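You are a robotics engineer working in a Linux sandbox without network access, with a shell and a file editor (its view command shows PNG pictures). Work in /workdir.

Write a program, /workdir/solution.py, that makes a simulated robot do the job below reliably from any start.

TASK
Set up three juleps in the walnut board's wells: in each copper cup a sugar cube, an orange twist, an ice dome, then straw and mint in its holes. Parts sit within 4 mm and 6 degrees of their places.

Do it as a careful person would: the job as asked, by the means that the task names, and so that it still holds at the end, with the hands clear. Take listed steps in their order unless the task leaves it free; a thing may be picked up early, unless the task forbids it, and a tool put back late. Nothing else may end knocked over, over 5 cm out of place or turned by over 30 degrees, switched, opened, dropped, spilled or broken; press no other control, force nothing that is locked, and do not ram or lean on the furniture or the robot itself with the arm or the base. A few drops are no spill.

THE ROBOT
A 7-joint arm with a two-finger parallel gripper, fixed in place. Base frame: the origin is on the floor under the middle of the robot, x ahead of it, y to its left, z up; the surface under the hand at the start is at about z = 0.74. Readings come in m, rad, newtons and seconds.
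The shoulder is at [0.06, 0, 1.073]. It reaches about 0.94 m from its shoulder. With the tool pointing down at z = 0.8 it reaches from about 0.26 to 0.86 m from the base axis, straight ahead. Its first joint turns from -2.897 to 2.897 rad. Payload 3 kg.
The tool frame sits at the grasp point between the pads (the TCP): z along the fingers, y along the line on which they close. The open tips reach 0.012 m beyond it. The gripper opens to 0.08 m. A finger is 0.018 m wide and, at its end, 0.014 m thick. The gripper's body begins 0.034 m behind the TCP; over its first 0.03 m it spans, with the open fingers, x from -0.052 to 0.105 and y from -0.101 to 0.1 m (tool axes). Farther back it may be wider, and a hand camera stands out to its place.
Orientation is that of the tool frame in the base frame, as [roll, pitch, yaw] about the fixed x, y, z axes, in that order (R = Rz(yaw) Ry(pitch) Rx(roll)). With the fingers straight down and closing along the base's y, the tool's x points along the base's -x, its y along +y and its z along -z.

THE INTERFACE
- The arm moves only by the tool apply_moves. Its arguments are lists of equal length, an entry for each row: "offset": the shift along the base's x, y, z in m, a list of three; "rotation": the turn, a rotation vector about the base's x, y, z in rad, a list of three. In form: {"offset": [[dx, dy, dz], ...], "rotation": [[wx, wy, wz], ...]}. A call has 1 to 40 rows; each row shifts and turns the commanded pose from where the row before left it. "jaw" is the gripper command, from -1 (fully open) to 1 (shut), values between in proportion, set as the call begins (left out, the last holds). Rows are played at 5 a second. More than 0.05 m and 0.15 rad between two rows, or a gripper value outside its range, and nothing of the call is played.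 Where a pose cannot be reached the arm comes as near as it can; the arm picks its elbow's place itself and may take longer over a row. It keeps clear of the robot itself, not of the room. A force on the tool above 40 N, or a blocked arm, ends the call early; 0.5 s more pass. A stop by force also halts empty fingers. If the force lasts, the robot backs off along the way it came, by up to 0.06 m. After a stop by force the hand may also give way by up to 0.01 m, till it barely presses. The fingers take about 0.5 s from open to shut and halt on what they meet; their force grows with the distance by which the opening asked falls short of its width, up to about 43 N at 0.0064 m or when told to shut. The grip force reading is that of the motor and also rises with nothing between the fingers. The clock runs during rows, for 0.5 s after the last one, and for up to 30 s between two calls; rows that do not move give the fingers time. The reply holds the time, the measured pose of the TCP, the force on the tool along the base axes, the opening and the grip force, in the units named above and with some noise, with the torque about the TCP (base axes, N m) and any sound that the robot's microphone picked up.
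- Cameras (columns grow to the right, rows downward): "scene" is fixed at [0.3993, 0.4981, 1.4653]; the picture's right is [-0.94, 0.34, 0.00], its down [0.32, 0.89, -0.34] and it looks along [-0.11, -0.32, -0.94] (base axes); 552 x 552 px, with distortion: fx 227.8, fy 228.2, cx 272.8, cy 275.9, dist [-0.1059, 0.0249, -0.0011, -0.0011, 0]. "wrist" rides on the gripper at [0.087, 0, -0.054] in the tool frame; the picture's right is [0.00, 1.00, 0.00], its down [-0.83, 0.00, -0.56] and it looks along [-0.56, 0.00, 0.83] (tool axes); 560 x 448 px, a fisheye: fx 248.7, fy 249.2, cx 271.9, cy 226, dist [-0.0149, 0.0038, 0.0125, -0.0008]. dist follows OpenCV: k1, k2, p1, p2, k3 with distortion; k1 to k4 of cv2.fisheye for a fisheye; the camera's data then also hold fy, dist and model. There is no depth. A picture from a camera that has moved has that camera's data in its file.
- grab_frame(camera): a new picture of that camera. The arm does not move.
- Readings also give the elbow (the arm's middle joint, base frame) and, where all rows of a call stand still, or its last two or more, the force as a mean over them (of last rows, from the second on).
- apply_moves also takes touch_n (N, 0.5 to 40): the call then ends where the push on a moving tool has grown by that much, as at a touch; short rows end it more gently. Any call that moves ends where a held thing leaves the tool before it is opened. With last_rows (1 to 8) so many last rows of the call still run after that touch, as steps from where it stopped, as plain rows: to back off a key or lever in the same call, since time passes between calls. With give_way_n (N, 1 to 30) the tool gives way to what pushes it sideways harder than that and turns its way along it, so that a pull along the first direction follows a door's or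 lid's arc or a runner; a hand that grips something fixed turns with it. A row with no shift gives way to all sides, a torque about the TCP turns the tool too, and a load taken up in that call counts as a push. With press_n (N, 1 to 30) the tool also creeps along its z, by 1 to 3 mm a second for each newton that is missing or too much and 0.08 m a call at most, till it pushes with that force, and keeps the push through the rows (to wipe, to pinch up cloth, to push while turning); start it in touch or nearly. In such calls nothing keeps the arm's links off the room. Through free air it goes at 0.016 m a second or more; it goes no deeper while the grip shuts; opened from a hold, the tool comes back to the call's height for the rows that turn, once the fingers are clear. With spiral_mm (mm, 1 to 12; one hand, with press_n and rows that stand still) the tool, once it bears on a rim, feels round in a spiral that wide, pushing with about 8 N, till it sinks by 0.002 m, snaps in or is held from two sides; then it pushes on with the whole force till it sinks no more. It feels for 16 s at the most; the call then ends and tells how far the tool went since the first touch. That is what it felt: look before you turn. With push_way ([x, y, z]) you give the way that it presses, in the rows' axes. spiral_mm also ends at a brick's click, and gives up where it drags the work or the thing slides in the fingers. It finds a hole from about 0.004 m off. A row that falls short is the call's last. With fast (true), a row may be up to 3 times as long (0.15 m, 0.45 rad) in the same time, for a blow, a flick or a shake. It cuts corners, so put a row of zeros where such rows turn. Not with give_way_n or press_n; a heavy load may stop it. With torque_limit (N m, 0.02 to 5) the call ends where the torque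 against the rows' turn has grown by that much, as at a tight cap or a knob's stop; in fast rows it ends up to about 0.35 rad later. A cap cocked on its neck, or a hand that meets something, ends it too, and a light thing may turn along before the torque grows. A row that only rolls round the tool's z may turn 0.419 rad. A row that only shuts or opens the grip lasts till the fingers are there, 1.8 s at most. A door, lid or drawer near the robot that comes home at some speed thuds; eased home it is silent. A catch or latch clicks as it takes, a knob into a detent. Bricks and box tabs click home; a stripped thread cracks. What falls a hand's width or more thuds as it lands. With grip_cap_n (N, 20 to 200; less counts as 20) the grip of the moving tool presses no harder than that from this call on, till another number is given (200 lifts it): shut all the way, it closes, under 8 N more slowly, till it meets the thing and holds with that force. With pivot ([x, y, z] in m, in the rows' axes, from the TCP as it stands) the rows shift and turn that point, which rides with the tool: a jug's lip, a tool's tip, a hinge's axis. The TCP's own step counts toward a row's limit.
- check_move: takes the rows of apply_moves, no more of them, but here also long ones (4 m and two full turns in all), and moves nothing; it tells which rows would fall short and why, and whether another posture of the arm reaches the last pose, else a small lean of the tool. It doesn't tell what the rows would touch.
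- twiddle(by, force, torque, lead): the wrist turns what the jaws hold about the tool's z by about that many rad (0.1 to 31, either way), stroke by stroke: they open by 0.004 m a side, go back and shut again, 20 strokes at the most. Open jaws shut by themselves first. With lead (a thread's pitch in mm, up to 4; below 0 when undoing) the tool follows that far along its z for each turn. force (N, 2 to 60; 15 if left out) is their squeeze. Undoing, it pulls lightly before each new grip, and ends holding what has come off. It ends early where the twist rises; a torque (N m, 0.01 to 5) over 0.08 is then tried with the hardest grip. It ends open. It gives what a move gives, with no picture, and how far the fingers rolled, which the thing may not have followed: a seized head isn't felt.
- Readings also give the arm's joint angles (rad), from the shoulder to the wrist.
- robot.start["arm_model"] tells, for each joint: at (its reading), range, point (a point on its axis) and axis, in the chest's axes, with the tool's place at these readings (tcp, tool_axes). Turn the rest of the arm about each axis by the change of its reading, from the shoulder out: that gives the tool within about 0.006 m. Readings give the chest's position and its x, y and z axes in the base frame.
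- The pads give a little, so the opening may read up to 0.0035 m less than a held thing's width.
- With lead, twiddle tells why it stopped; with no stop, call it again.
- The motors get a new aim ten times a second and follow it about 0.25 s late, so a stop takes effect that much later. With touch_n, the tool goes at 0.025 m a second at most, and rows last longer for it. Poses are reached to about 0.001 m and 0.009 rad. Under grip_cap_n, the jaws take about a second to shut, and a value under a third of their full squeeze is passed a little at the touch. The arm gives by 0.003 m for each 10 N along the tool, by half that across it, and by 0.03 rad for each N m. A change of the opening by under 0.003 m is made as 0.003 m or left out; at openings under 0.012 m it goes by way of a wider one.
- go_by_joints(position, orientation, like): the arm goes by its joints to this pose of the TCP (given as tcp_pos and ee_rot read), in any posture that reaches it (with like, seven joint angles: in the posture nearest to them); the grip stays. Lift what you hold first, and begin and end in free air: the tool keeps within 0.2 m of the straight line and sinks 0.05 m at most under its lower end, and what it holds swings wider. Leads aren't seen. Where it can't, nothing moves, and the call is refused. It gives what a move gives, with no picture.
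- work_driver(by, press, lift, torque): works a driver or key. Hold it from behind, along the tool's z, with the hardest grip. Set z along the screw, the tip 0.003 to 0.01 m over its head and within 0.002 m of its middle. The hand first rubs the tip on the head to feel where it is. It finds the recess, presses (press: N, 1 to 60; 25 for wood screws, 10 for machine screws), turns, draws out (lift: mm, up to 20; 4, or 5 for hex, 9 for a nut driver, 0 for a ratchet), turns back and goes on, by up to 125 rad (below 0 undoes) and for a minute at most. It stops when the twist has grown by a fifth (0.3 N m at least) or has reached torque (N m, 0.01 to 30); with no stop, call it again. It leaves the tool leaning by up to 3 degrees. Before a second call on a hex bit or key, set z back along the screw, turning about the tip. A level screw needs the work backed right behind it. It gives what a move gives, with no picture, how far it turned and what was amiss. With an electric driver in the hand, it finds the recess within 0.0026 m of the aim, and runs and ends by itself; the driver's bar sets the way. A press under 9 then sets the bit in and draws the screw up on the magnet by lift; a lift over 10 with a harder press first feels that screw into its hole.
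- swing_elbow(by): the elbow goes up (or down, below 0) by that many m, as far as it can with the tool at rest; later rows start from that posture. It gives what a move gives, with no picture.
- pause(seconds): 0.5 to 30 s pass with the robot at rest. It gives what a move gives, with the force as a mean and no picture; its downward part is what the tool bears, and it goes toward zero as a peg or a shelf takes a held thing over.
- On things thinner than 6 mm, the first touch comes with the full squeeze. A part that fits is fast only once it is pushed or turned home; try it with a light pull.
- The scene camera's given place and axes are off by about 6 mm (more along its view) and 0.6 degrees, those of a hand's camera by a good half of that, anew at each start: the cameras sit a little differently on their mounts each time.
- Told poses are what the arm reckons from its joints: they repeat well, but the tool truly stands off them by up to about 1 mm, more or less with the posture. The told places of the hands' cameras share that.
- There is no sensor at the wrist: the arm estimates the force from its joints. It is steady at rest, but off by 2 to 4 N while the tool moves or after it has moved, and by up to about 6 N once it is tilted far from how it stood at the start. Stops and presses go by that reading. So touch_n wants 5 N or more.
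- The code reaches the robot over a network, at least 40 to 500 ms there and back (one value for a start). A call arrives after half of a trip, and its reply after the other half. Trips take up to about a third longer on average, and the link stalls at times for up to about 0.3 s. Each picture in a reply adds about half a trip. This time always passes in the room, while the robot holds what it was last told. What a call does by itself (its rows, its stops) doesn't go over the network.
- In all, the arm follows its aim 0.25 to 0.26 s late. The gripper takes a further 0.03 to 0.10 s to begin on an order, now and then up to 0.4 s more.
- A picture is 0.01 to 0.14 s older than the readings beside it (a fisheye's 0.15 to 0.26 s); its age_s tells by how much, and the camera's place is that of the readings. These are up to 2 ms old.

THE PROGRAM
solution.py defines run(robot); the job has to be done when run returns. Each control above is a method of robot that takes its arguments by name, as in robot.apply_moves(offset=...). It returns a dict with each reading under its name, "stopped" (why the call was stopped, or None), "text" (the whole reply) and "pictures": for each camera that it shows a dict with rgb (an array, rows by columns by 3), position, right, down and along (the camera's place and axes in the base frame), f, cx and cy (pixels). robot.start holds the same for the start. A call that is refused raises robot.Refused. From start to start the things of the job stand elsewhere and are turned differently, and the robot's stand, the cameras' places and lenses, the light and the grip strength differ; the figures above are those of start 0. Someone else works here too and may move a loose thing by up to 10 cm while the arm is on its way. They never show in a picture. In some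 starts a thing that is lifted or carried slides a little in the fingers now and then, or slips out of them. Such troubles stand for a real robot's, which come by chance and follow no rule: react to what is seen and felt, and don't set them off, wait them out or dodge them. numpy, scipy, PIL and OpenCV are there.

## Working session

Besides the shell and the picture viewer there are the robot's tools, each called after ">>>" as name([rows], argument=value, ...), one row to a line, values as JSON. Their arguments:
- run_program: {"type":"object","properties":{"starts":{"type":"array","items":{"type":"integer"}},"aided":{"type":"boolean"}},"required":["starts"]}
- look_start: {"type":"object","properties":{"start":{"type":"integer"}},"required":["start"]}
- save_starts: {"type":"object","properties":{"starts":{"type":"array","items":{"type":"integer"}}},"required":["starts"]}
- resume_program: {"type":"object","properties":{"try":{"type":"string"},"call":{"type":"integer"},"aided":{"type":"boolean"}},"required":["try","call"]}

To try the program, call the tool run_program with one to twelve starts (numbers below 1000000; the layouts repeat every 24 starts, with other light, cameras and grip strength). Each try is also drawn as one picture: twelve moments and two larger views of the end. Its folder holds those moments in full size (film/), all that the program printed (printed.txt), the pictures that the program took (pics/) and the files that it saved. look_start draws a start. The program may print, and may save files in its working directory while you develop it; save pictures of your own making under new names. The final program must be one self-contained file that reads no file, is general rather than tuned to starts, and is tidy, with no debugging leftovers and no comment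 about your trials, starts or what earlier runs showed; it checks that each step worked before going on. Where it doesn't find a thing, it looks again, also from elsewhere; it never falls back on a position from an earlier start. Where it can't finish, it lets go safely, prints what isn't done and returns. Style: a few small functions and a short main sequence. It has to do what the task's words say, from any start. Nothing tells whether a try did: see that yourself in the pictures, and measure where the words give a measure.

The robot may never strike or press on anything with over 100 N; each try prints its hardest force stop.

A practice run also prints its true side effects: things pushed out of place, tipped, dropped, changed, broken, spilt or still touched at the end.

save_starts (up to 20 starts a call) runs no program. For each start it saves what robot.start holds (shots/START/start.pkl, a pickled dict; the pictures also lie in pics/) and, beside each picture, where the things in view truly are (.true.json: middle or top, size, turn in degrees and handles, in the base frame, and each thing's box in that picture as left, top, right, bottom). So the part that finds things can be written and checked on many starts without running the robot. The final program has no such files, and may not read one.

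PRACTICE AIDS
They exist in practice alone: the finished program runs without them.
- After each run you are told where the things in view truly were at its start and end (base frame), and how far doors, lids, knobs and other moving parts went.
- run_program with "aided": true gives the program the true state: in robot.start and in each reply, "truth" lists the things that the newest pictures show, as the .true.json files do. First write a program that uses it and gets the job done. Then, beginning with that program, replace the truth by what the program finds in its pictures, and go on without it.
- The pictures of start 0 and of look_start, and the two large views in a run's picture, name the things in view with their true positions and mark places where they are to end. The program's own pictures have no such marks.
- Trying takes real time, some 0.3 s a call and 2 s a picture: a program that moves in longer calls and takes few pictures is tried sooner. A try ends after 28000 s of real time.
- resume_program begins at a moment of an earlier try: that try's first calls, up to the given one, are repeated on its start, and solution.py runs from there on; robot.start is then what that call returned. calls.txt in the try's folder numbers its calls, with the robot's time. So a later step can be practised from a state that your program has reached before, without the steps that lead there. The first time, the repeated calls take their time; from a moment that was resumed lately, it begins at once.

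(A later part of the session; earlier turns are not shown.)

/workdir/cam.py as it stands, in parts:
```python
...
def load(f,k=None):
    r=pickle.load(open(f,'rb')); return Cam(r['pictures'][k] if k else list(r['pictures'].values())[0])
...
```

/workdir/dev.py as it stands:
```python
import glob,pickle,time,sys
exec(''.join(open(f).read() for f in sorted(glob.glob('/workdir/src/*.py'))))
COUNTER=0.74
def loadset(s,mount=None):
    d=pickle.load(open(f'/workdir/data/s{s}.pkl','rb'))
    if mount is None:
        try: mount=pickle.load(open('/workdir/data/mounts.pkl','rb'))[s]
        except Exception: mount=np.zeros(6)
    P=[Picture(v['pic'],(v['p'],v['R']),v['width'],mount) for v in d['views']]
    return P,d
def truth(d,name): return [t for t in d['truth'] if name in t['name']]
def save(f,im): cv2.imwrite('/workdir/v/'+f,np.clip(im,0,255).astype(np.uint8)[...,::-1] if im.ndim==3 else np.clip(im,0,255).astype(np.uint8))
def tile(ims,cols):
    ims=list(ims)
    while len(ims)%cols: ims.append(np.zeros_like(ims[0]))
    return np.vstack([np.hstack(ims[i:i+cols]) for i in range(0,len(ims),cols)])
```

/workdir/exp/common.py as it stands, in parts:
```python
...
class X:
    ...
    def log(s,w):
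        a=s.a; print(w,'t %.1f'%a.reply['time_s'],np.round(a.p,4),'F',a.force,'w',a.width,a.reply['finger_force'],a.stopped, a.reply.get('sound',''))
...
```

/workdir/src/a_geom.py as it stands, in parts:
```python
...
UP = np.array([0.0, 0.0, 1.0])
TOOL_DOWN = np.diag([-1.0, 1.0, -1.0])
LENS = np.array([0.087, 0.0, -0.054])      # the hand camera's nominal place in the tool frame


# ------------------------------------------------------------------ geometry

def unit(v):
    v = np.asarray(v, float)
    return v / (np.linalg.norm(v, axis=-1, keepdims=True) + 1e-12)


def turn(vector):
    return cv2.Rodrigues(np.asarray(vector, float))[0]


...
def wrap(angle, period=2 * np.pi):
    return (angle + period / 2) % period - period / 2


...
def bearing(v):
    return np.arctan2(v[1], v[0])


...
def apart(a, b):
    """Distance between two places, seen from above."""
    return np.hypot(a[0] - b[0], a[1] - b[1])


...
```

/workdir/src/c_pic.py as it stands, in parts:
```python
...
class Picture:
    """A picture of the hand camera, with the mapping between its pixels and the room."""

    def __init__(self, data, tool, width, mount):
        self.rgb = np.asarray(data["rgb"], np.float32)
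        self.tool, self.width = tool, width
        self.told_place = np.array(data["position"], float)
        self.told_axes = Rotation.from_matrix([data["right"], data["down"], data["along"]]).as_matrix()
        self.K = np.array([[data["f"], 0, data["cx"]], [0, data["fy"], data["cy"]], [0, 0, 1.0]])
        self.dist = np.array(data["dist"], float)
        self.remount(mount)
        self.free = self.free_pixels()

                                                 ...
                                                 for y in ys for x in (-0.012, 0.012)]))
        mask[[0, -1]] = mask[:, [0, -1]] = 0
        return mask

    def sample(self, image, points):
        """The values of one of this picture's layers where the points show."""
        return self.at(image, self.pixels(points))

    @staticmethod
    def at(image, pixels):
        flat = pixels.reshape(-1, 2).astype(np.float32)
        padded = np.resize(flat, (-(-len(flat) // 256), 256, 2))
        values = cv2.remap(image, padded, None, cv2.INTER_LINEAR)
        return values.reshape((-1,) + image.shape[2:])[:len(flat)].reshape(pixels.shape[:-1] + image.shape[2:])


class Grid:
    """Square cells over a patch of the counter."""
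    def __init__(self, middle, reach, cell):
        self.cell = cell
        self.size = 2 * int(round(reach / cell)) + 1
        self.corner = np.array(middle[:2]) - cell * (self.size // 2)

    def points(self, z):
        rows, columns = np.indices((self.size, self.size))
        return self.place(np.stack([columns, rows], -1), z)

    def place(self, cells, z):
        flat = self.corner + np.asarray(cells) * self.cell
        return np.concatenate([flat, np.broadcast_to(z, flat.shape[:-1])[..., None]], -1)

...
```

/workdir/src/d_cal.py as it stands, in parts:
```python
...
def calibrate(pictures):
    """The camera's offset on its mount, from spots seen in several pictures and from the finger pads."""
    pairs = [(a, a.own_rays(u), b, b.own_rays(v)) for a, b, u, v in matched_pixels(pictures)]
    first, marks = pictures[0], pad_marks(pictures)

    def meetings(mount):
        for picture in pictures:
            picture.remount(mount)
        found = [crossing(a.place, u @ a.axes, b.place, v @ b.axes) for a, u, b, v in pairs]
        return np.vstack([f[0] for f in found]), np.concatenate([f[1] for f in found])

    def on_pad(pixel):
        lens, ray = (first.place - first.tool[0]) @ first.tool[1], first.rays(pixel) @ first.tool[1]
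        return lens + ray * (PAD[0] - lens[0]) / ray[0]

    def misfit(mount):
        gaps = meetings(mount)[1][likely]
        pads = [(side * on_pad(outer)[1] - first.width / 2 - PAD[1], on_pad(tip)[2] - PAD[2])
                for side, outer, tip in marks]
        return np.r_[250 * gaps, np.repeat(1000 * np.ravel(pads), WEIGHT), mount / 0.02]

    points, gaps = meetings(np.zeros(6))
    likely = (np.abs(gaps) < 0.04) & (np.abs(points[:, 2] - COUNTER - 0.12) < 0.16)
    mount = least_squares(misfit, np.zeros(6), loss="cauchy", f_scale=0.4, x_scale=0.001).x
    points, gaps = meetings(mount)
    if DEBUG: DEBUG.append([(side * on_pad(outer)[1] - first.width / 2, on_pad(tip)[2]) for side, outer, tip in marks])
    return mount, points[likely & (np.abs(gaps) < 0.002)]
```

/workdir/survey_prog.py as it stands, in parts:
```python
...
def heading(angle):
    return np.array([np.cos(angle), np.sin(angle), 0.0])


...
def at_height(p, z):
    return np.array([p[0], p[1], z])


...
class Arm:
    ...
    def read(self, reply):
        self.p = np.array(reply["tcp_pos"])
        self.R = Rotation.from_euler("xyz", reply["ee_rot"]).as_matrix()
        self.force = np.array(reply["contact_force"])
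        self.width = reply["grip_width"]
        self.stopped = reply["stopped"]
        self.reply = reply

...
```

>>> run_program(starts=[18], aided=true)

```text
start 18: the program ran to its end; ended at 35 s after 34 calls; force stops 0; side effects: none; picture: runs/018_start18/film.png
truly, at the start (base frame, m): walnut serving board middle [0.55, 0.13, 0.751], turned -93.0 degrees; copper julep cup middle [0.421, 0.214, 0.787], turned 40.0 degrees; white sugar cube middle [0.553, -0.07, 0.751], turned -82.0 degrees; orange twist middle [0.56, -0.115, 0.751], turned -88.0 degrees; crushed ice dome middle [0.68, 0.223, 0.784], turned -90.0 degrees; black paper straw middle [0.77, -0.064, 0.808], turned -84.0 degrees; mint stalk middle [0.412, 0.033, 0.749], turned 12.0 degrees; copper julep cup middle [0.628, 0.338, 0.787], turned 4.0 degrees; white sugar cube middle [0.6, -0.063, 0.751], turned -75.0 degrees; orange twist middle [0.607, -0.108, 0.751], turned -82.0 degrees; crushed ice dome middle [0.68, 0.135, 0.784], turned -90.0 degrees; black paper straw middle [0.775, -0.114, 0.808], turned -84.0 degrees; mint stalk middle [0.627, -0.16, 0.749], turned -83.0 degrees; copper julep cup middle [0.742, 0.36, 0.787], turned 143.0 degrees; white sugar cube middle [0.646, -0.056, 0.751], turned -68.0 degrees; orange twist middle [0.653, -0.102, 0.751], turned -76.0 degrees
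truly, at the end (base frame, m): walnut serving board middle [0.55, 0.13, 0.751], turned -93.0 degrees; copper julep cup middle [0.421, 0.214, 0.787], turned 40.0 degrees; crushed ice dome middle [0.68, 0.223, 0.784], turned -90.0 degrees; black paper straw middle [0.77, -0.064, 0.808], turned -84.0 degrees; mint stalk middle [0.412, 0.033, 0.749], turned 12.0 degrees; copper julep cup middle [0.628, 0.338, 0.787], turned 4.0 degrees; crushed ice dome middle [0.68, 0.135, 0.784], turned -90.0 degrees; black paper straw middle [0.775, -0.114, 0.808], turned -84.0 degrees; mint stalk middle [0.627, -0.16, 0.749], turned -83.0 degrees; copper julep cup middle [0.742, 0.36, 0.787], turned 143.0 degrees; black paper straw middle [0.78, -0.164, 0.808], turned -84.0 degrees; green bitters bottle middle [0.53, 0.435, 0.792], turned -90.0 degrees; red bitters bottle middle [0.595, 0.472, 0.792], turned -90.0 degrees; orange bitters bottle middle [0.66, 0.435, 0.792], turned -90.0 degrees; yellow bitters bottle middle [0.53, 0.51, 0.792], turned -90.0 degrees; purple bitters bottle middle [0.66, 0.51, 0.792], turned -90.0 degrees
0.246  2.721  0.01   0.405 -0.56 ]
from above [ 0.2  0.1  0.1 -0.6 -0.2 -0.6] [-0.003  0.016 -0.246  2.721  0.01   0.405 -0.559]
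from above [-0.3 -0.3  0.2  0.6  0.2  6.4] [-0.003  0.017 -0.244  2.721  0.009  0.405 -0.55 ]
by joints [ 0.2  0.2  0.3  0.  -2.1 -1.6] [-0.005  0.017 -0.244  2.721  0.009  0.403 -0.559]
by joints [ 0.5 -0.3 -0.7  1.5  0.5 -1.6] [-0.005  0.014 -0.244  2.723  0.003  0.405 -0.553]
by joints [ 0.1  0.   0.5 -0.9 -2.4 -0.6] [-0.007  0.019 -0.243  2.719  0.012  0.407 -0.56 ]
by joints [-0.4  0.  -0.2  1.2 -1.7 -0.6] [-0.007  0.017 -0.243  2.717  0.009  0.408 -0.557]
small [-0.6 -0.1  0.   1.2 -1.7 -0.6] [-0.007  0.019 -0.243  2.717  0.009  0.407 -0.557]
small [-0.6 -0.1  0.   1.2 -1.7 -0.6] [-0.007  0.019 -0.243  2.717  0.009  0.407 -0.557]
small [-0.6 -0.1  0.   1.2 -1.7 -0.6] [-0.007  0.019 -0.243  2.717  0.009  0.407 -0.557]
small [-0.5  0.   0.  -4.9  3.7 -0.6] [-0.007  0.017 -0.241  2.721  0.026  0.4   -0.574]
small [ 0.1  0.   0.1 -5.5  5.6 -0.6] [-0.007  0.016 -0.241  2.724  0.026  0.4   -0.572]
first [-0.5 -0.5  0.6  2.1  2.7  3.4] [ 0.422  0.22   0.176  2.281 -0.07   0.644 -1.347]
still [-0.4 -0.5  0.4  2.1  2.7  3.4] [ 0.422  0.22   0.176  2.281 -0.07   0.642 -1.349]
still [-0.5 -0.5  0.4  1.2  4.5  3.4] [ 0.422  0.22   0.176  2.281 -0.07   0.642 -1.349]
from above [ 0.2  0.3  0.3 -3.9 -3.5 -7.6] [ 0.415  0.218  0.182  2.283 -0.056  0.646 -1.37 ]
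from above [-0.2 -0.2 -0.8  6.  -1.2  3.4] [ 0.421  0.218  0.178  2.278 -0.072  0.654 -1.346]
from above [ 0.3  0.   0.  -5.2 -0.6  1.4] [ 0.414  0.216  0.183  2.285 -0.058  0.642 -1.36 ]
from above [-0.1 -0.2  0.2  3.4 -0.2  3.4] [ 0.415  0.22   0.182  2.279 -0.07   0.649 -1.349]
by joints [-0.1 -0.2  1.  -2.2 -7.2 -5.6] [ 0.408  0.222  0.187  2.279 -0.058  0.649 -1.368]
by joints [-0.1  0.1 -0.8  3.4  2.2  5.4] [ 0.412  0.216  0.185  2.281 -0.072  0.649 -1.344]
by joints [ 0.4 -0.1  0.4 -3.2  6.9 -3.6] [ 0.408  0.216  0.188  2.288 -0.07   0.635 -1.354]
by joints [-0.1  0.4 -0.2  3.3 -2.4 -1.6] [ 0.407  0.22   0.19   2.279 -0.072  0.653 -1.354]
small [-0.1  0.5 -0.4  5.1 -1.6 -1.6] [ 0.407  0.218  0.19   2.279 -0.072  0.653 -1.353]
small [-0.1  0.5 -0.4  5.1 -1.6 -1.6] [ 0.407  0.218  0.19   2.279 -0.072  0.653 -1.353]
small [-0.4  0.2 -0.2 -2.3  5.1 -2.6] [ 0.405  0.218  0.19   2.285 -0.07   0.641 -1.354]
small [-0.5  0.1 -0.3 -2.3  5.1 -2.6] [ 0.407  0.218  0.19   2.285 -0.07   0.641 -1.354]
small [-0.4  0.  -0.3 -3.  -3.1  3.4] [ 0.403  0.22   0.192  2.279 -0.063  0.649 -1.356]
```

```bash
cd /workdir; ls runs/013_start3 runs/013_start3/pics | head -50 | tr '\n' ' '; sed -n 58,76p runs/013_start3/calls.txt | cut -c1-150; python - <<'E'
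from dev import *
d=pickle.load(open('runs/013_start3/views.pkl','rb'))
V=d['views']; print(len(V))
save('a.png',tile([V[i]['pic']['rgb'] for i in (3,4,5,6,8,9,12,14)],4))
E
```

```text
runs/013_start3: calls.txt film film.png pics printed.txt solution.py views.pkl  runs/013_start3/pics: 000_scene.json 000_scene.png 000_wrist.json 000_wrist.png 013_wrist.json 013_wrist.png 025_wrist.json 025_wrist.png 038_wrist.json 038_wrist.png 045_wrist.json 045_wrist.png 051_wrist.json 051_wrist.png 057_wrist.json 057_wrist.png 063_wrist.json 063_wrist.png 069_wrist.json 069_wrist.png 075_wrist.json 075_wrist.png 081_wrist.json 081_wrist.png 087_wrist.json 087_wrist.png 093_wrist.json 093_wrist.png 099_wrist.json 099_wrist.png 105_wrist.json 105_wrist.png 111_wrist.json 111_wrist.png 117_wrist.json 117_wrist.png 123_wrist.json 123_wrist.png 128_wrist.json 128_wrist.png 58 83.0 s apply_moves
59 83.8 s apply_moves
60 83.9 s grab_frame
61 85.2 s apply_moves
62 87.7 s apply_moves
63 89.4 s apply_moves
64 90.2 s apply_moves
65 90.3 s grab_frame
66 92.0 s apply_moves
67 94.4 s apply_moves
68 95.4 s apply_moves
69 96.1 s apply_moves
70 96.2 s grab_frame
71 97.4 s apply_moves
72 98.4 s apply_moves
73 99.7 s apply_moves
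74 100.5 s apply_moves
75 100.6 s grab_frame
76 101.8 s apply_moves
49
```

View /workdir/v/a.png

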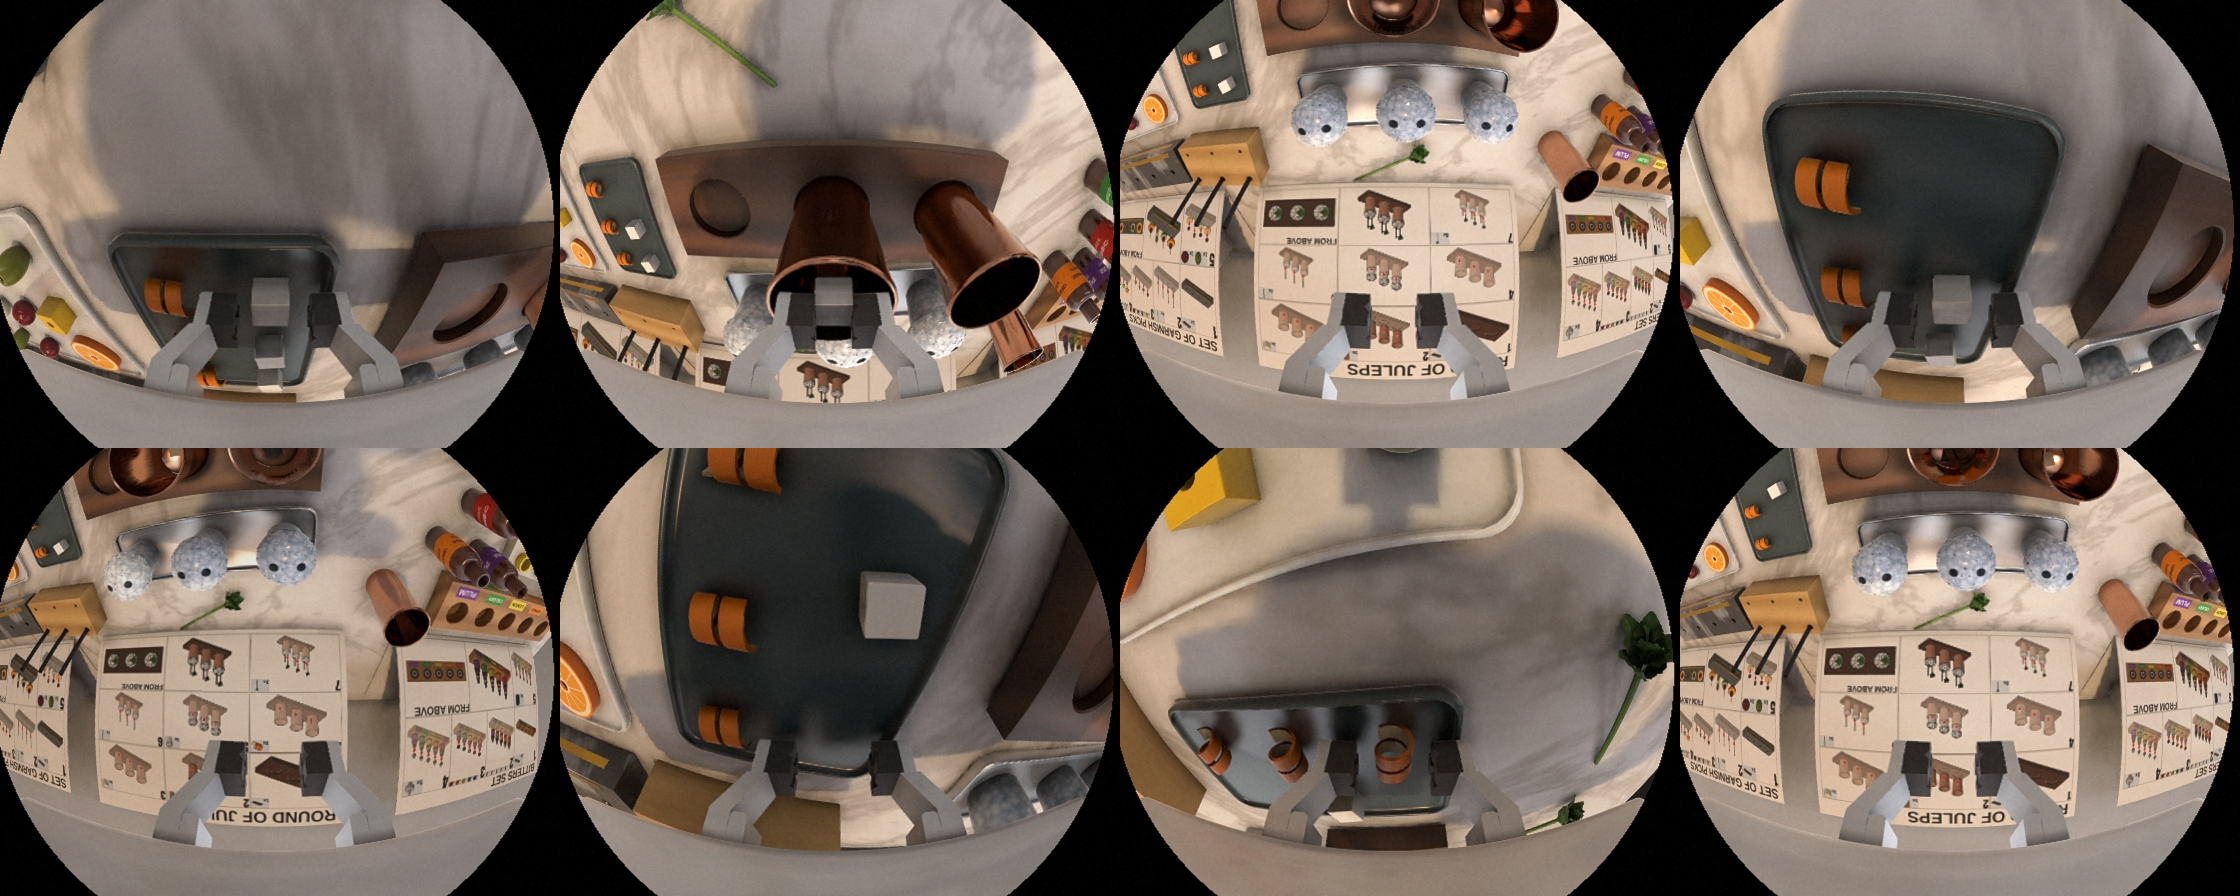

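```bash
cd /workdir; cat > t1.py <<'E'
import dev
from dev import *
dev.PAD=(0.009,0.0092,0.0094); dev.WEIGHT=int(sys.argv[1]); dev.DEBUG=[0]
out={};Z=[]
for s in range(24):
    P,d=loadset(s,np.zeros(6))
    m,X=calibrate(P)
    z=X[:,2]; h,b=np.histogram(z,np.arange(0.725,0.755,0.001)); z0=b[np.argmax(ndimage.gaussian_filter1d(h*1.,1))]+.0005
    z0=np.median(z[abs(z-z0)<0.003]); Z.append(z0)
    out[s]=m
print(np.round((np.array(Z)-0.74)*1e3,1),np.mean(Z),np.std(Z))
pickle.dump(out,open('data/mounts.pkl','wb'))
E
python t1.py 10; python - <<'E'
from dev import *
rows=[]
for s,name,k,z in [(1,'cup',0,0.835),(9,'cup',1,0.835),(14,'cup',2,0.835),(2,'dome',0,0.819),(11,'dome',1,0.819),(5,'cube',1,0.759),(13,'twist',1,0.755)]:
    P,d=loadset(s); c=np.array(truth(d,name)[k]['centre']); g=Grid(c,0.05,0.0005)
    P=sorted(P,key=lambda p:np.linalg.norm(p.place-c)+(1-p.sample(p.free,c[None])[0]))[:9]
    rows.append(np.hstack([p.sample(p.rgb*p.free[...,None],g.points(z)) for p in P]))
save('a.png',np.vstack(rows))
E
```

```text
[ 0.3 -0.1 -0.3  0.2 -0.4 -0.5  0.9  0.5 -0.1  0.2  0.1 -0.2  0.4  0.2
  0.6  0.2  0.4 -0.3  0.1  0.3 -0.4  0.4 -0.1  0.6] 0.7401379280557724 0.00035955115326771775
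```

View /workdir/v/a.png

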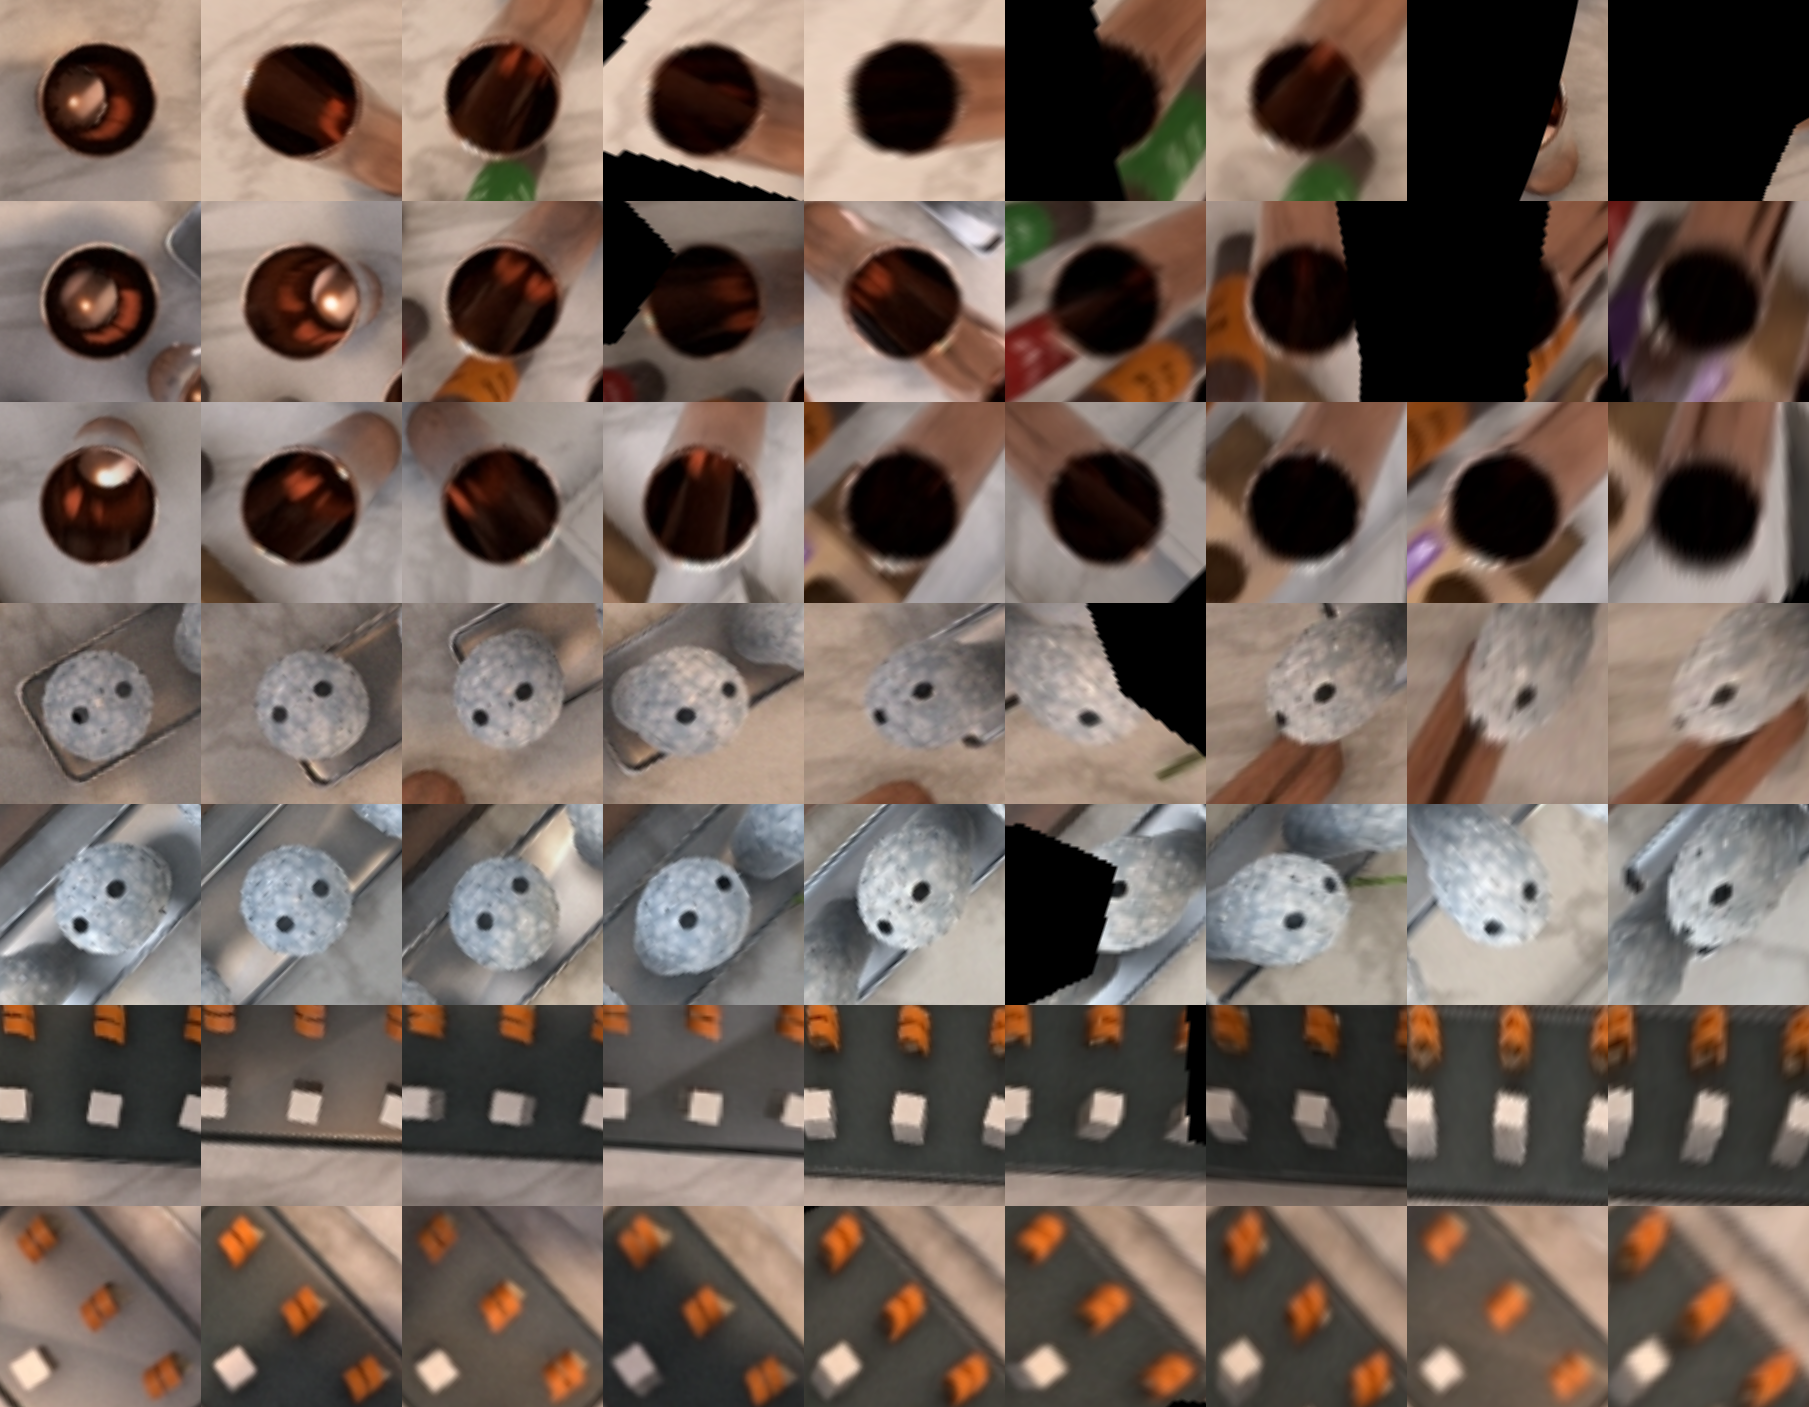

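```bash
cd /workdir; cat > t5.py <<'E'
from dev import *
np.set_printoptions(linewidth=170,suppress=True,precision=2)
S={}
for s in range(24):
    P,d=loadset(s)
    allp=np.vstack([p.rgb[p.free>0][::17] for p in P]); g=allp.mean(1)
    white=np.median(allp[(g>np.percentile(g,50))&(g<np.percentile(g,90))],0)
    S.setdefault('white',[]).append(white)
    S.setdefault('expo',[]).append(np.percentile([np.percentile(p.rgb[p.free>0].mean(1),70)/white.mean() for p in P],[0,50,100]))
    def add(n,pts):
        pts=np.atleast_2d(pts)
        for p in sorted(P,key=lambda p:np.linalg.norm(p.place-pts[0]))[:4]:
            if p.sample(p.free,pts).min()>0:
                c=np.log(p.sample(p.rgb,pts).mean(0)/white+0.04)
                S.setdefault(n,[]).append([c.mean(),c[0]-c[1],c[2]-c[1]])
    b=truth(d,'board')[0]; c=at_height(b['centre'],0.762); a=heading(np.radians(b['yaw']))
    for k in(-0.044,0.044,0.125): add('board',c+k*a)
    cu=truth(d,'cube'); tw=truth(d,'twist')
    for i in range(3):
        add('cube',at_height(cu[i]['centre'],0.759)); add('twist',at_height(tw[i]['centre'],0.756)+np.outer([-0.005,0.005],heading(np.radians(tw[i]['yaw']))))
        add('tray',at_height((np.array(cu[i]['centre'])+tw[i]['centre'])/2,0.744))
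        add('cupin',at_height(truth(d,'cup')[i]['centre'],0.835)+np.array([heading(t)*0.022 for t in np.arange(0,6.28,0.3)]))
    for t in truth(d,'dome'): add('dome',at_height(t['centre'],0.82)+np.outer(np.arange(-0.012,0.012,0.002),heading(np.radians(t['yaw']+90))));add('hole',at_height(t['centre'],0.819)+0.0125*heading(np.radians(t['yaw'])))
    for t in truth(d,'straw'): add('straw',at_height(t['centre'],0.85))
    for t in truth(d,'mint'):
        if t['tilt']==83: add('stem',np.array(t['centre'])+[0,0,0.001])
for k,v in S.items(): print('%6s'%k,*np.percentile(v,[2,15,50,85,98],axis=0).T)
E
python t5.py; cat shots/0/pics/*scene.true.json | python -c "
import json,sys
d=json.load(sys.stdin); print([t for t in (d if isinstance(d,list) else d['things']) if 'mint' in t['name']][0])"
```

```text
 white [162.92 168.45 183.   206.   221.24] [145.38 151.45 167.   186.2  195.16] [131.22 139.45 154.5  171.55 175.08]
  expo [0.75 0.86 0.91 0.93 0.94] [0.99 0.99 1.   1.02 1.02] [1.05 1.06 1.11 1.15 1.21]
 board [-0.94 -0.81 -0.67 -0.52 -0.41] [0.15 0.19 0.23 0.28 0.31] [-0.24 -0.19 -0.15 -0.08 -0.04]
  cube [-0.08  0.02  0.13  0.26  0.31] [-0.1  -0.05 -0.03 -0.    0.01] [-0.03 -0.02  0.02  0.05  0.08]
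 twist [-0.76 -0.67 -0.53 -0.4  -0.29] [0.38 0.42 0.47 0.52 0.54] [-0.97 -0.86 -0.64 -0.51 -0.45]
  tray [-1.27 -1.16 -0.92 -0.35 -0.07] [-0.19 -0.15 -0.09 -0.01  0.07] [-0.1  -0.02  0.03  0.06  0.09]
 cupin [-2.65 -2.32 -2.03 -1.31 -1.04] [0.37 0.46 0.65 0.78 0.84] [-0.45 -0.4  -0.29 -0.21 -0.16]
  dome [-0.1   0.    0.11  0.25  0.37] [-0.12 -0.11 -0.09 -0.08 -0.06] [0.06 0.08 0.11 0.13 0.15]
  hole [-1.5  -1.36 -1.15 -0.97 -0.63] [-0.16 -0.13 -0.09 -0.06 -0.05] [0.04 0.08 0.11 0.15 0.19]
 straw [-2.21 -1.87 -1.69 -1.5  -1.37] [-0.04  0.    0.04  0.09  0.15] [-0.11 -0.04  0.02  0.06  0.1 ]
  stem [-0.92 -0.73 -0.56 -0.41 -0.28] [-0.23 -0.18 -0.14 -0.11 -0.06] [-0.48 -0.42 -0.33 -0.24 -0.18]
{'name': 'mint stalk', 'centre': [0.386, 0.177, 0.749], 'size': [0.033, 0.031, 0.124], 'yaw': 53.0, 'tilt': 83, 'foot_top_z': [0.726, 0.772], 'box': [229, 256, 264, 270]}
```

```bash
cd /workdir; python - <<'E'
import re
s=open('src/a_geom.py').read()
s=s.replace('''LENS = np.array([0.087, 0.0, -0.054])      # the hand camera's nominal place in the tool frame
''','''LENS = np.array([0.087, 0.0, -0.054])      # the hand camera's nominal place in the tool frame
PAD = (0.009, 0.0092, 0.0094)              # a finger pad's half width, thickness and reach beyond the TCP
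COUNTER = 0.74

BOARD = (0.135, 0.0475, 0.022)             # half length, half width, height
WELL_PITCH, WELL_RADIUS, WELL_DEPTH = 0.088, 0.026, 0.010
CUP_HEIGHT, CUP_MOUTH = 0.095, 0.0282
HOLE_HEIGHT, HOLE_OFFSET, HOLE_RADIUS = 0.075, 0.0125, 0.0045
''')
s+='''

def ramp(x, low, high):
    """Goes from 0 at low to 1 at high."""
    return np.clip((x - low) / (high - low), 0.0, 1.0)


def circle(count):
    """Level directions all round."""
    return np.array([heading(a) for a in np.arange(count) * 2 * np.pi / count])
'''
open('src/a_geom.py','w').write(s)
s=open('src/c_pic.py').read()
s=s.replace('''    def __init__(self, data, tool, width, mount):
        self.rgb = np.asarray(data["rgb"], np.float32)
''','''    def __init__(self, data, tool, width, mount, white):
        self.rgb = np.asarray(data["rgb"], np.float32)
        self.gray = (self.rgb / white).mean(2).astype(np.float32)
        tones = np.log(cv2.GaussianBlur(self.rgb, (0, 0), 0.6) / white + 0.04).astype(np.float32)
        self.light, self.red, self.blue = tones.mean(2), tones[..., 0] - tones[..., 1], tones[..., 2] - tones[..., 1]
''')
s=s.replace('''    @staticmethod
    def at(''','''    def view_of(self, points):
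        """Where the points show, and how much this picture counts there."""
        pixels, offset = self.pixels(points), self.place - points
        square = (offset ** 2).sum(-1)
        return pixels, self.at(self.free, pixels) * np.maximum(offset[..., 2], 0.0) ** 2 / square ** 2

    @staticmethod
    def at(''')
s+='''
    def stencil(self, inside):
        """A filter that takes the mean over the offsets x, y for which inside(x, y) holds."""
        reach = int(0.16 / self.cell)
        y, x = np.mgrid[-reach:reach + 1, -reach:reach + 1] * self.cell
        mask = inside(x, y)
        trim = reach - np.abs(np.argwhere(mask) - reach).max()
        mask = mask[trim:len(mask) - trim, trim:len(mask) - trim]
        return mask.astype(np.float32) / mask.sum()

    def ring(self, image, inner, outer):
        """The mean of an image between two distances from each cell."""
        return cv2.filter2D(image, -1, self.stencil(lambda x, y: (np.hypot(x, y) >= inner) & (np.hypot(x, y) <= outer)))

    def box(self, image, yaw, half_length, half_width):
        c, s = np.cos(yaw), np.sin(yaw)
        return cv2.filter2D(image, -1, self.stencil(
            lambda x, y: (np.abs(c * x + s * y) <= half_length) & (np.abs(c * y - s * x) <= half_width)))

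    def peaks(self, score, least, spacing, z):
        """The places of a score's local maxima, the highest first."""
        top = ndimage.maximum_filter(score, int(2 * spacing / self.cell) + 1)
        cells = np.argwhere((score >= top) & (score > least))
        cells = cells[np.argsort(-score[tuple(cells.T)])]
        return [(self.place(cell[::-1], z), score[tuple(cell)]) for cell in cells]


def blend(pictures, layers, points):
    """The mean over the pictures of what their layers show at the points."""
    total = weights = 0.0
    for picture, layer in zip(pictures, layers):
        pixels, weight = picture.view_of(points)
        values = picture.at(layer, pixels)
        total = total + values * (weight[..., None] if layer.ndim == 3 else weight)
        weights = weights + weight
    return (total / ((weights[..., None] if layers[0].ndim == 3 else weights) + 1e-3)).astype(np.float32)
'''
open('src/c_pic.py','w').write(s)
s=open('src/d_cal.py').read()
s=s.replace('''    if DEBUG: DEBUG.append([(side * on_pad(outer)[1] - first.width / 2, on_pad(tip)[2]) for side, outer, tip in marks])
''','').replace('WEIGHT','10')
open('src/d_cal.py','w').write(s)
s=open('dev.py').read()
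s=s.replace("    P=[Picture(v['pic'],(v['p'],v['R']),v['width'],mount) for","    white=white_of([v['pic'] for v in d['views']])\n    P=[Picture(v['pic'],(v['p'],v['R']),v['width'],mount,white) for")
s+="np.set_printoptions(linewidth=170,suppress=True,precision=2)\n"
open('dev.py','w').write(s)
E
cat >> src/d_cal.py <<'E'


def white_of(frames):
    """The colour of the counter's marble in this light."""
    colours = np.vstack([np.reshape(frame["rgb"], (-1, 3))[::17] for frame in frames]).astype(float)
    level = colours.mean(1)
    return np.median(colours[(level > np.percentile(level, 55)) & (level < np.percentile(level, 90))], axis=0)
E
cat > src/e_find.py <<'E'


# ------------------------------------------------------------------ finding things

def steepest(profiles, span):
    """Where each profile rises most steeply, and by how much per metre."""
    slope = ndimage.gaussian_filter1d(profiles, 1.5, order=1, mode="nearest") / (span[1] - span[0])
    rows, best = np.arange(len(slope)), np.clip(slope.argmax(1), 1, len(span) - 2)
    before, top, after = slope[rows, best - 1], slope[rows, best], slope[rows, best + 1]
    shift = np.clip(0.5 * (before - after) / np.minimum(before - 2 * top + after, -1e-9), -1, 1)
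    return span[best] + shift * (span[1] - span[0]), top


def fit_outline(pictures, outline, guess, slack, reaches=(0.005, 0.0025), shows=None):
    """Fits an outline's figures to dark-to-bright edges; tells the share of the outline that was met.

    outline(figures) gives level edges as points, each with the direction to its brighter side.
    """
    figures = guess = np.array(guess, float)
    for reach in reaches:
        points, normals = outline(figures)
        span, marks = np.linspace(-reach, reach, 21), []
        for picture in pictures:
            pixels, weight = picture.view_of(points[:, None] + span[:, None] * normals[:, None])
            offset, rise = steepest(picture.at(picture.gray, pixels), span)
            weight = weight.min(1) * (shows(picture, points, normals) if shows else 1.0)
            marks += [np.c_[np.arange(len(points)), np.tile(picture.place, (len(points), 1)),
                            points + offset[:, None] * normals, weight, rise][weight > 0]]
        marks = np.vstack(marks)
        if len(marks) < 12:
            return guess, 0.0
        index, lens, spot, clear = marks[:, 0].astype(int), marks[:, 1:4], marks[:, 4:7], ramp(marks[:, 8], 4, 20)
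        weight = marks[:, 7] / marks[:, 7].max()

        def gaps(figures):
            points, normals = (part[index] for part in outline(figures))
            met = lens + (spot - lens) * ((points[:, 2] - lens[:, 2]) / (spot[:, 2] - lens[:, 2]))[:, None]
            return ((met - points) * normals).sum(1) / 0.0005

        def misfit(figures):
            gap = gaps(figures)
            return np.r_[np.sqrt(weight * clear) * gap / (1 + gap ** 2) ** 0.35, (figures - guess) / slack]

        figures = least_squares(misfit, figures, x_scale=slack, max_nfev=30).x
    return figures, np.average(clear * (np.abs(gaps(figures)) < 2), weights=weight)


def rectangle(half_length, half_width, step):
    """Points round a rectangle, short of its corners, with their outward directions."""
    points, normals = [], []
    for side in (-1, 1):
        for t in np.linspace(-0.75, 0.75, max(int(1.5 * half_length / step), 5)):
            points.append([t * half_length, side * half_width, 0.0])
            normals.append([0.0, side, 0.0])
        for t in np.linspace(-0.75, 0.75, max(int(1.5 * half_width / step), 5)):
            points.append([side * half_length, t * half_width, 0.0])
            normals.append([side, 0.0, 0.0])
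    return np.array(points), np.array(normals)


def far_side(picture, points, normals):
    """Tells which edges of a top face stand free against what lies behind them."""
    return ((points - picture.place) * normals).sum(1) > 0.0


def fit_board(pictures, middle, yaw):
    points, normals = rectangle(BOARD[0], BOARD[1], 0.004)
    sides, ways = len(points), circle(36)
    points = np.vstack([points] + [ways * WELL_RADIUS + [k * WELL_PITCH, 0, 0] for k in (-1, 0, 1)])
    normals = np.vstack([normals, ways, ways, ways])
    well = np.arange(len(points)) >= sides

    def outline(f):
        grown = points + normals * np.where(well, f[4], f[3])[:, None]
        return grown @ turn(f[2] * UP).T + [f[0], f[1], COUNTER + BOARD[2]], normals @ turn(f[2] * UP).T

    f, share = fit_outline(pictures, outline, [*middle[:2], yaw, 0, 0], np.array([0.01, 0.01, 0.1, 1e-4, 1e-4]),
                           (0.008, 0.004, 0.0025), lambda *edge: far_side(*edge) | well)
    return at_height(f, COUNTER), f[2], share, f


def find_board(pictures, middle, reach):
    grid = Grid(middle, reach, 0.003)
    walnut = blend(pictures, [ramp(p.red, 0.07, 0.15) * ramp(p.light, -0.15, -0.35) * ramp(p.blue, -0.42, -0.28)
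                              for p in pictures], grid.points(COUNTER + BOARD[2]))
    found = []
    for yaw in np.radians(np.arange(0, 180, 2)):
        score = 3 * grid.box(walnut, yaw, *BOARD[:2]) - 2 * grid.box(walnut, yaw, BOARD[0] + 0.01, BOARD[1] + 0.01)
        found.append((score.max(), grid.place(np.unravel_index(score.argmax(), score.shape)[::-1], COUNTER), yaw))
    score, middle, yaw = max(found, key=lambda f: f[0])
    return fit_board(pictures, middle, yaw) + (score,)


def fit_cup(pictures, rim):
    ways = circle(48)
    f, share = fit_outline(pictures, lambda f: (f[:3] + ways * f[3], ways), [*rim, CUP_MOUTH],
                           np.array([0.01, 0.01, 0.002, 0.0003]))
    return f, share


def find_cups(pictures, middle, reach, floor=COUNTER):
    grid = Grid(middle, reach, 0.002)
    inside = blend(pictures, [ramp(p.light, -0.7, -1.4) * ramp(p.red - p.blue, 0.0, 0.2) for p in pictures],
                   grid.points(floor + CUP_HEIGHT))
    score = grid.ring(inside, 0.019, 0.026) - grid.ring(inside, 0.030, 0.035)
    return [fit_cup(pictures, rim) + (s,) for rim, s in grid.peaks(score, 0.2, 0.03, floor + CUP_HEIGHT)]


def fit_dome(pictures, middle, yaw):
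    ways = np.tile(circle(20), (2, 1))
    side = np.repeat([-1.0, 1.0], 20)

    def outline(f):
        points = np.outer(side * (HOLE_OFFSET + f[5]), [1, 0, 0]) + ways * f[4] - np.outer(0.45 * side * ways[:, 0] * f[4], UP)
        return points @ turn(f[3] * UP).T + f[:3], ways @ turn(f[3] * UP).T

    return fit_outline(pictures, outline, [*middle, yaw, HOLE_RADIUS,0], np.array([0.005, 0.005, 0.002, 0.3, 0.0003,0.0003]),
                       (0.003, 0.002))


def find_domes(pictures, middle, reach, floor=COUNTER + 0.004):
    grid, z = Grid(middle, reach, 0.0012), floor + HOLE_HEIGHT
    tones = blend(pictures, [np.dstack([p.gray, p.blue - p.red]) for p in pictures], grid.points(z))
    gray, cool = tones[..., 0].copy(), tones[..., 1].copy()
    around = grid.ring(gray, 0.006, 0.009)
    score = (1 - grid.ring(gray, 0.0, 0.0035) / (around + 0.05)) * ramp(around, 0.45, 0.7)
    holes = grid.peaks(score * ramp(grid.ring(cool, 0.006, 0.009), 0.02, 0.1), 0.15, 0.006, z)
    return [fit_dome(pictures, (a + b) / 2, bearing(b - a)) + (min(s,t),) for i, (a, s) in enumerate(holes) for b, t in holes[:i]
            if abs(apart(a, b) - 2 * HOLE_OFFSET) < 0.004]
E
cat > t6.py <<'E'
from dev import *
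E={}
for s in range(24):
    P,d=loadset(s); P=P[1:]; D=truth(d,'dome'); o=np.array(D[1]['centre']); mid=o-0.1*heading(np.radians(D[0]['yaw']+90))
    t=time.time(); b=truth(d,'board')[0]; c,yaw,share,f,score=find_board(P,mid,0.45)
    E.setdefault('board',[]).append([*((c-b['centre'])[:2]*1e3),np.degrees(wrap(yaw-np.radians(b['yaw']),np.pi)),*(f[3:]*1e3),share,score,time.time()-t])
    t=time.time()
    for f,share,sc in find_cups(P,mid,0.5):
        e=min([f[:3]-at_height(x['centre'],0.835) for x in truth(d,'cup')],key=np.linalg.norm)
        E.setdefault('cup' if np.linalg.norm(e)<0.01 else 'nocup',[]).append([*(e*1e3),f[3]*1e3,share,sc,time.time()-t])
    t=time.time(); C=[np.array(x['centre']) for x in D]; C.append(2*C[1]-C[0])
    for f,share,sc in find_domes(P,mid,0.4):
        e=min([f[:3]-at_height(x,0.819) for x in C],key=np.linalg.norm)
        E.setdefault('dome' if np.linalg.norm(e)<0.01 else 'nodome',[]).append([*(e*1e3),np.degrees(wrap(f[3]-np.radians(D[0]['yaw']),np.pi)),*(f[4:]*1e3),share,sc,time.time()-t])
for k,v in E.items(): print(k,len(v)); print(np.percentile(v,[0,16,50,84,100],axis=0))
E
python t6.py
```

```text
board 24
[[-0.5  -0.71 -0.68 -0.36  0.26  0.62  1.16  0.69]
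 [-0.23 -0.4  -0.36 -0.31  0.4   0.67  1.21  0.76]
 [ 0.17  0.13  0.02 -0.23  0.44  0.73  1.26  0.83]
 [ 1.14  0.81  0.27 -0.08  0.56  0.8   1.29  0.86]
 [ 1.69  1.52  0.55 -0.01  0.63  0.86  1.32  0.89]]
cup 72
[[-1.29 -1.53 -1.57 27.53  0.7   0.76  0.29]
 [-0.46 -0.32 -0.83 27.94  0.77  0.84  0.35]
 [ 0.13  0.32 -0.43 28.21  0.82  0.88  0.37]
 [ 0.82  0.95  0.33 28.35  0.89  0.92  0.42]
 [ 2.14  2.18  0.95 28.59  0.94  0.97  0.5 ]]
nocup 66
[[-358.22 -728.53   -4.34   27.68    0.02    0.2     0.31]
 [-161.27 -577.19   -1.33   28.05    0.2     0.2     0.36]
 [  46.07   64.06    0.16   28.2     0.28    0.22    0.37]
 [ 330.57  310.64    1.53   28.39    0.32    0.26    0.43]
 [ 708.37  412.26    3.97   28.73    0.39    0.43    0.5 ]]
dome 72
[[-1.97 -1.21  2.2  -0.66  3.7  -0.06  0.96  0.49  0.55]
 [-0.41 -0.47  2.54 -0.3   3.87 -0.03  0.97  0.53  0.63]
 [ 0.04 -0.1   3.01 -0.05  4.08 -0.01  0.97  0.58  0.66]
 [ 0.69  0.56  3.49  0.19  4.18  0.03  0.98  0.62  0.86]
 [ 2.26  1.31  4.05  0.39  4.25  0.07  0.99  0.65  1.02]]
nodome 82
[[-420.87 -482.4    -2.63  -89.99    3.6    -0.79    0.      0.15    0.55]
 [-359.72    6.02   -0.48  -62.02    3.86   -0.25    0.38    0.16    0.66]
 [ -15.81   21.87    1.31  -27.08    4.12    0.09    0.55    0.17    0.85]
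 [   7.88  198.94    2.57   22.27    4.51    0.56    0.6     0.22    1.  ]
 [  29.77  296.83    3.43   74.92    5.13    1.29    0.64    0.43    1.02]]
```

```bash
cd /workdir; python - <<'E'
from dev import *
out=[]
for name,z in (('twist',0.751),('twist',0.756),('cube',0.759)):
    T=0;W=0
    for s in range(24):
        P,d=loadset(s)
        for t in truth(d,name):
            g=Grid([0,0],0.02,0.0001); pts=g.points(0)@turn(np.radians(t['yaw'])*UP).T+at_height(t['centre'],z)
            near=sorted(P,key=lambda p:-p.view_of(pts[200,200][None])[1][0])[:2]
            T=T+blend(near,[p.rgb for p in near],pts); W+=1
    im=T/W; im[::50,::50]=255; out.append(im)
d=pickle.load(open('runs/013_start3/views.pkl','rb')); V=d['views']
for i,(x,y) in ((6,(150,190)),(9,(160,175)),(12,(275,310))):
    out.append(cv2.resize(V[i]['pic']['rgb'][y-50:y+50,x-50:x+50],(401,401),interpolation=cv2.INTER_CUBIC).astype(float))
save('a.png',tile(out,3))
E
```

```text
(no output)
```

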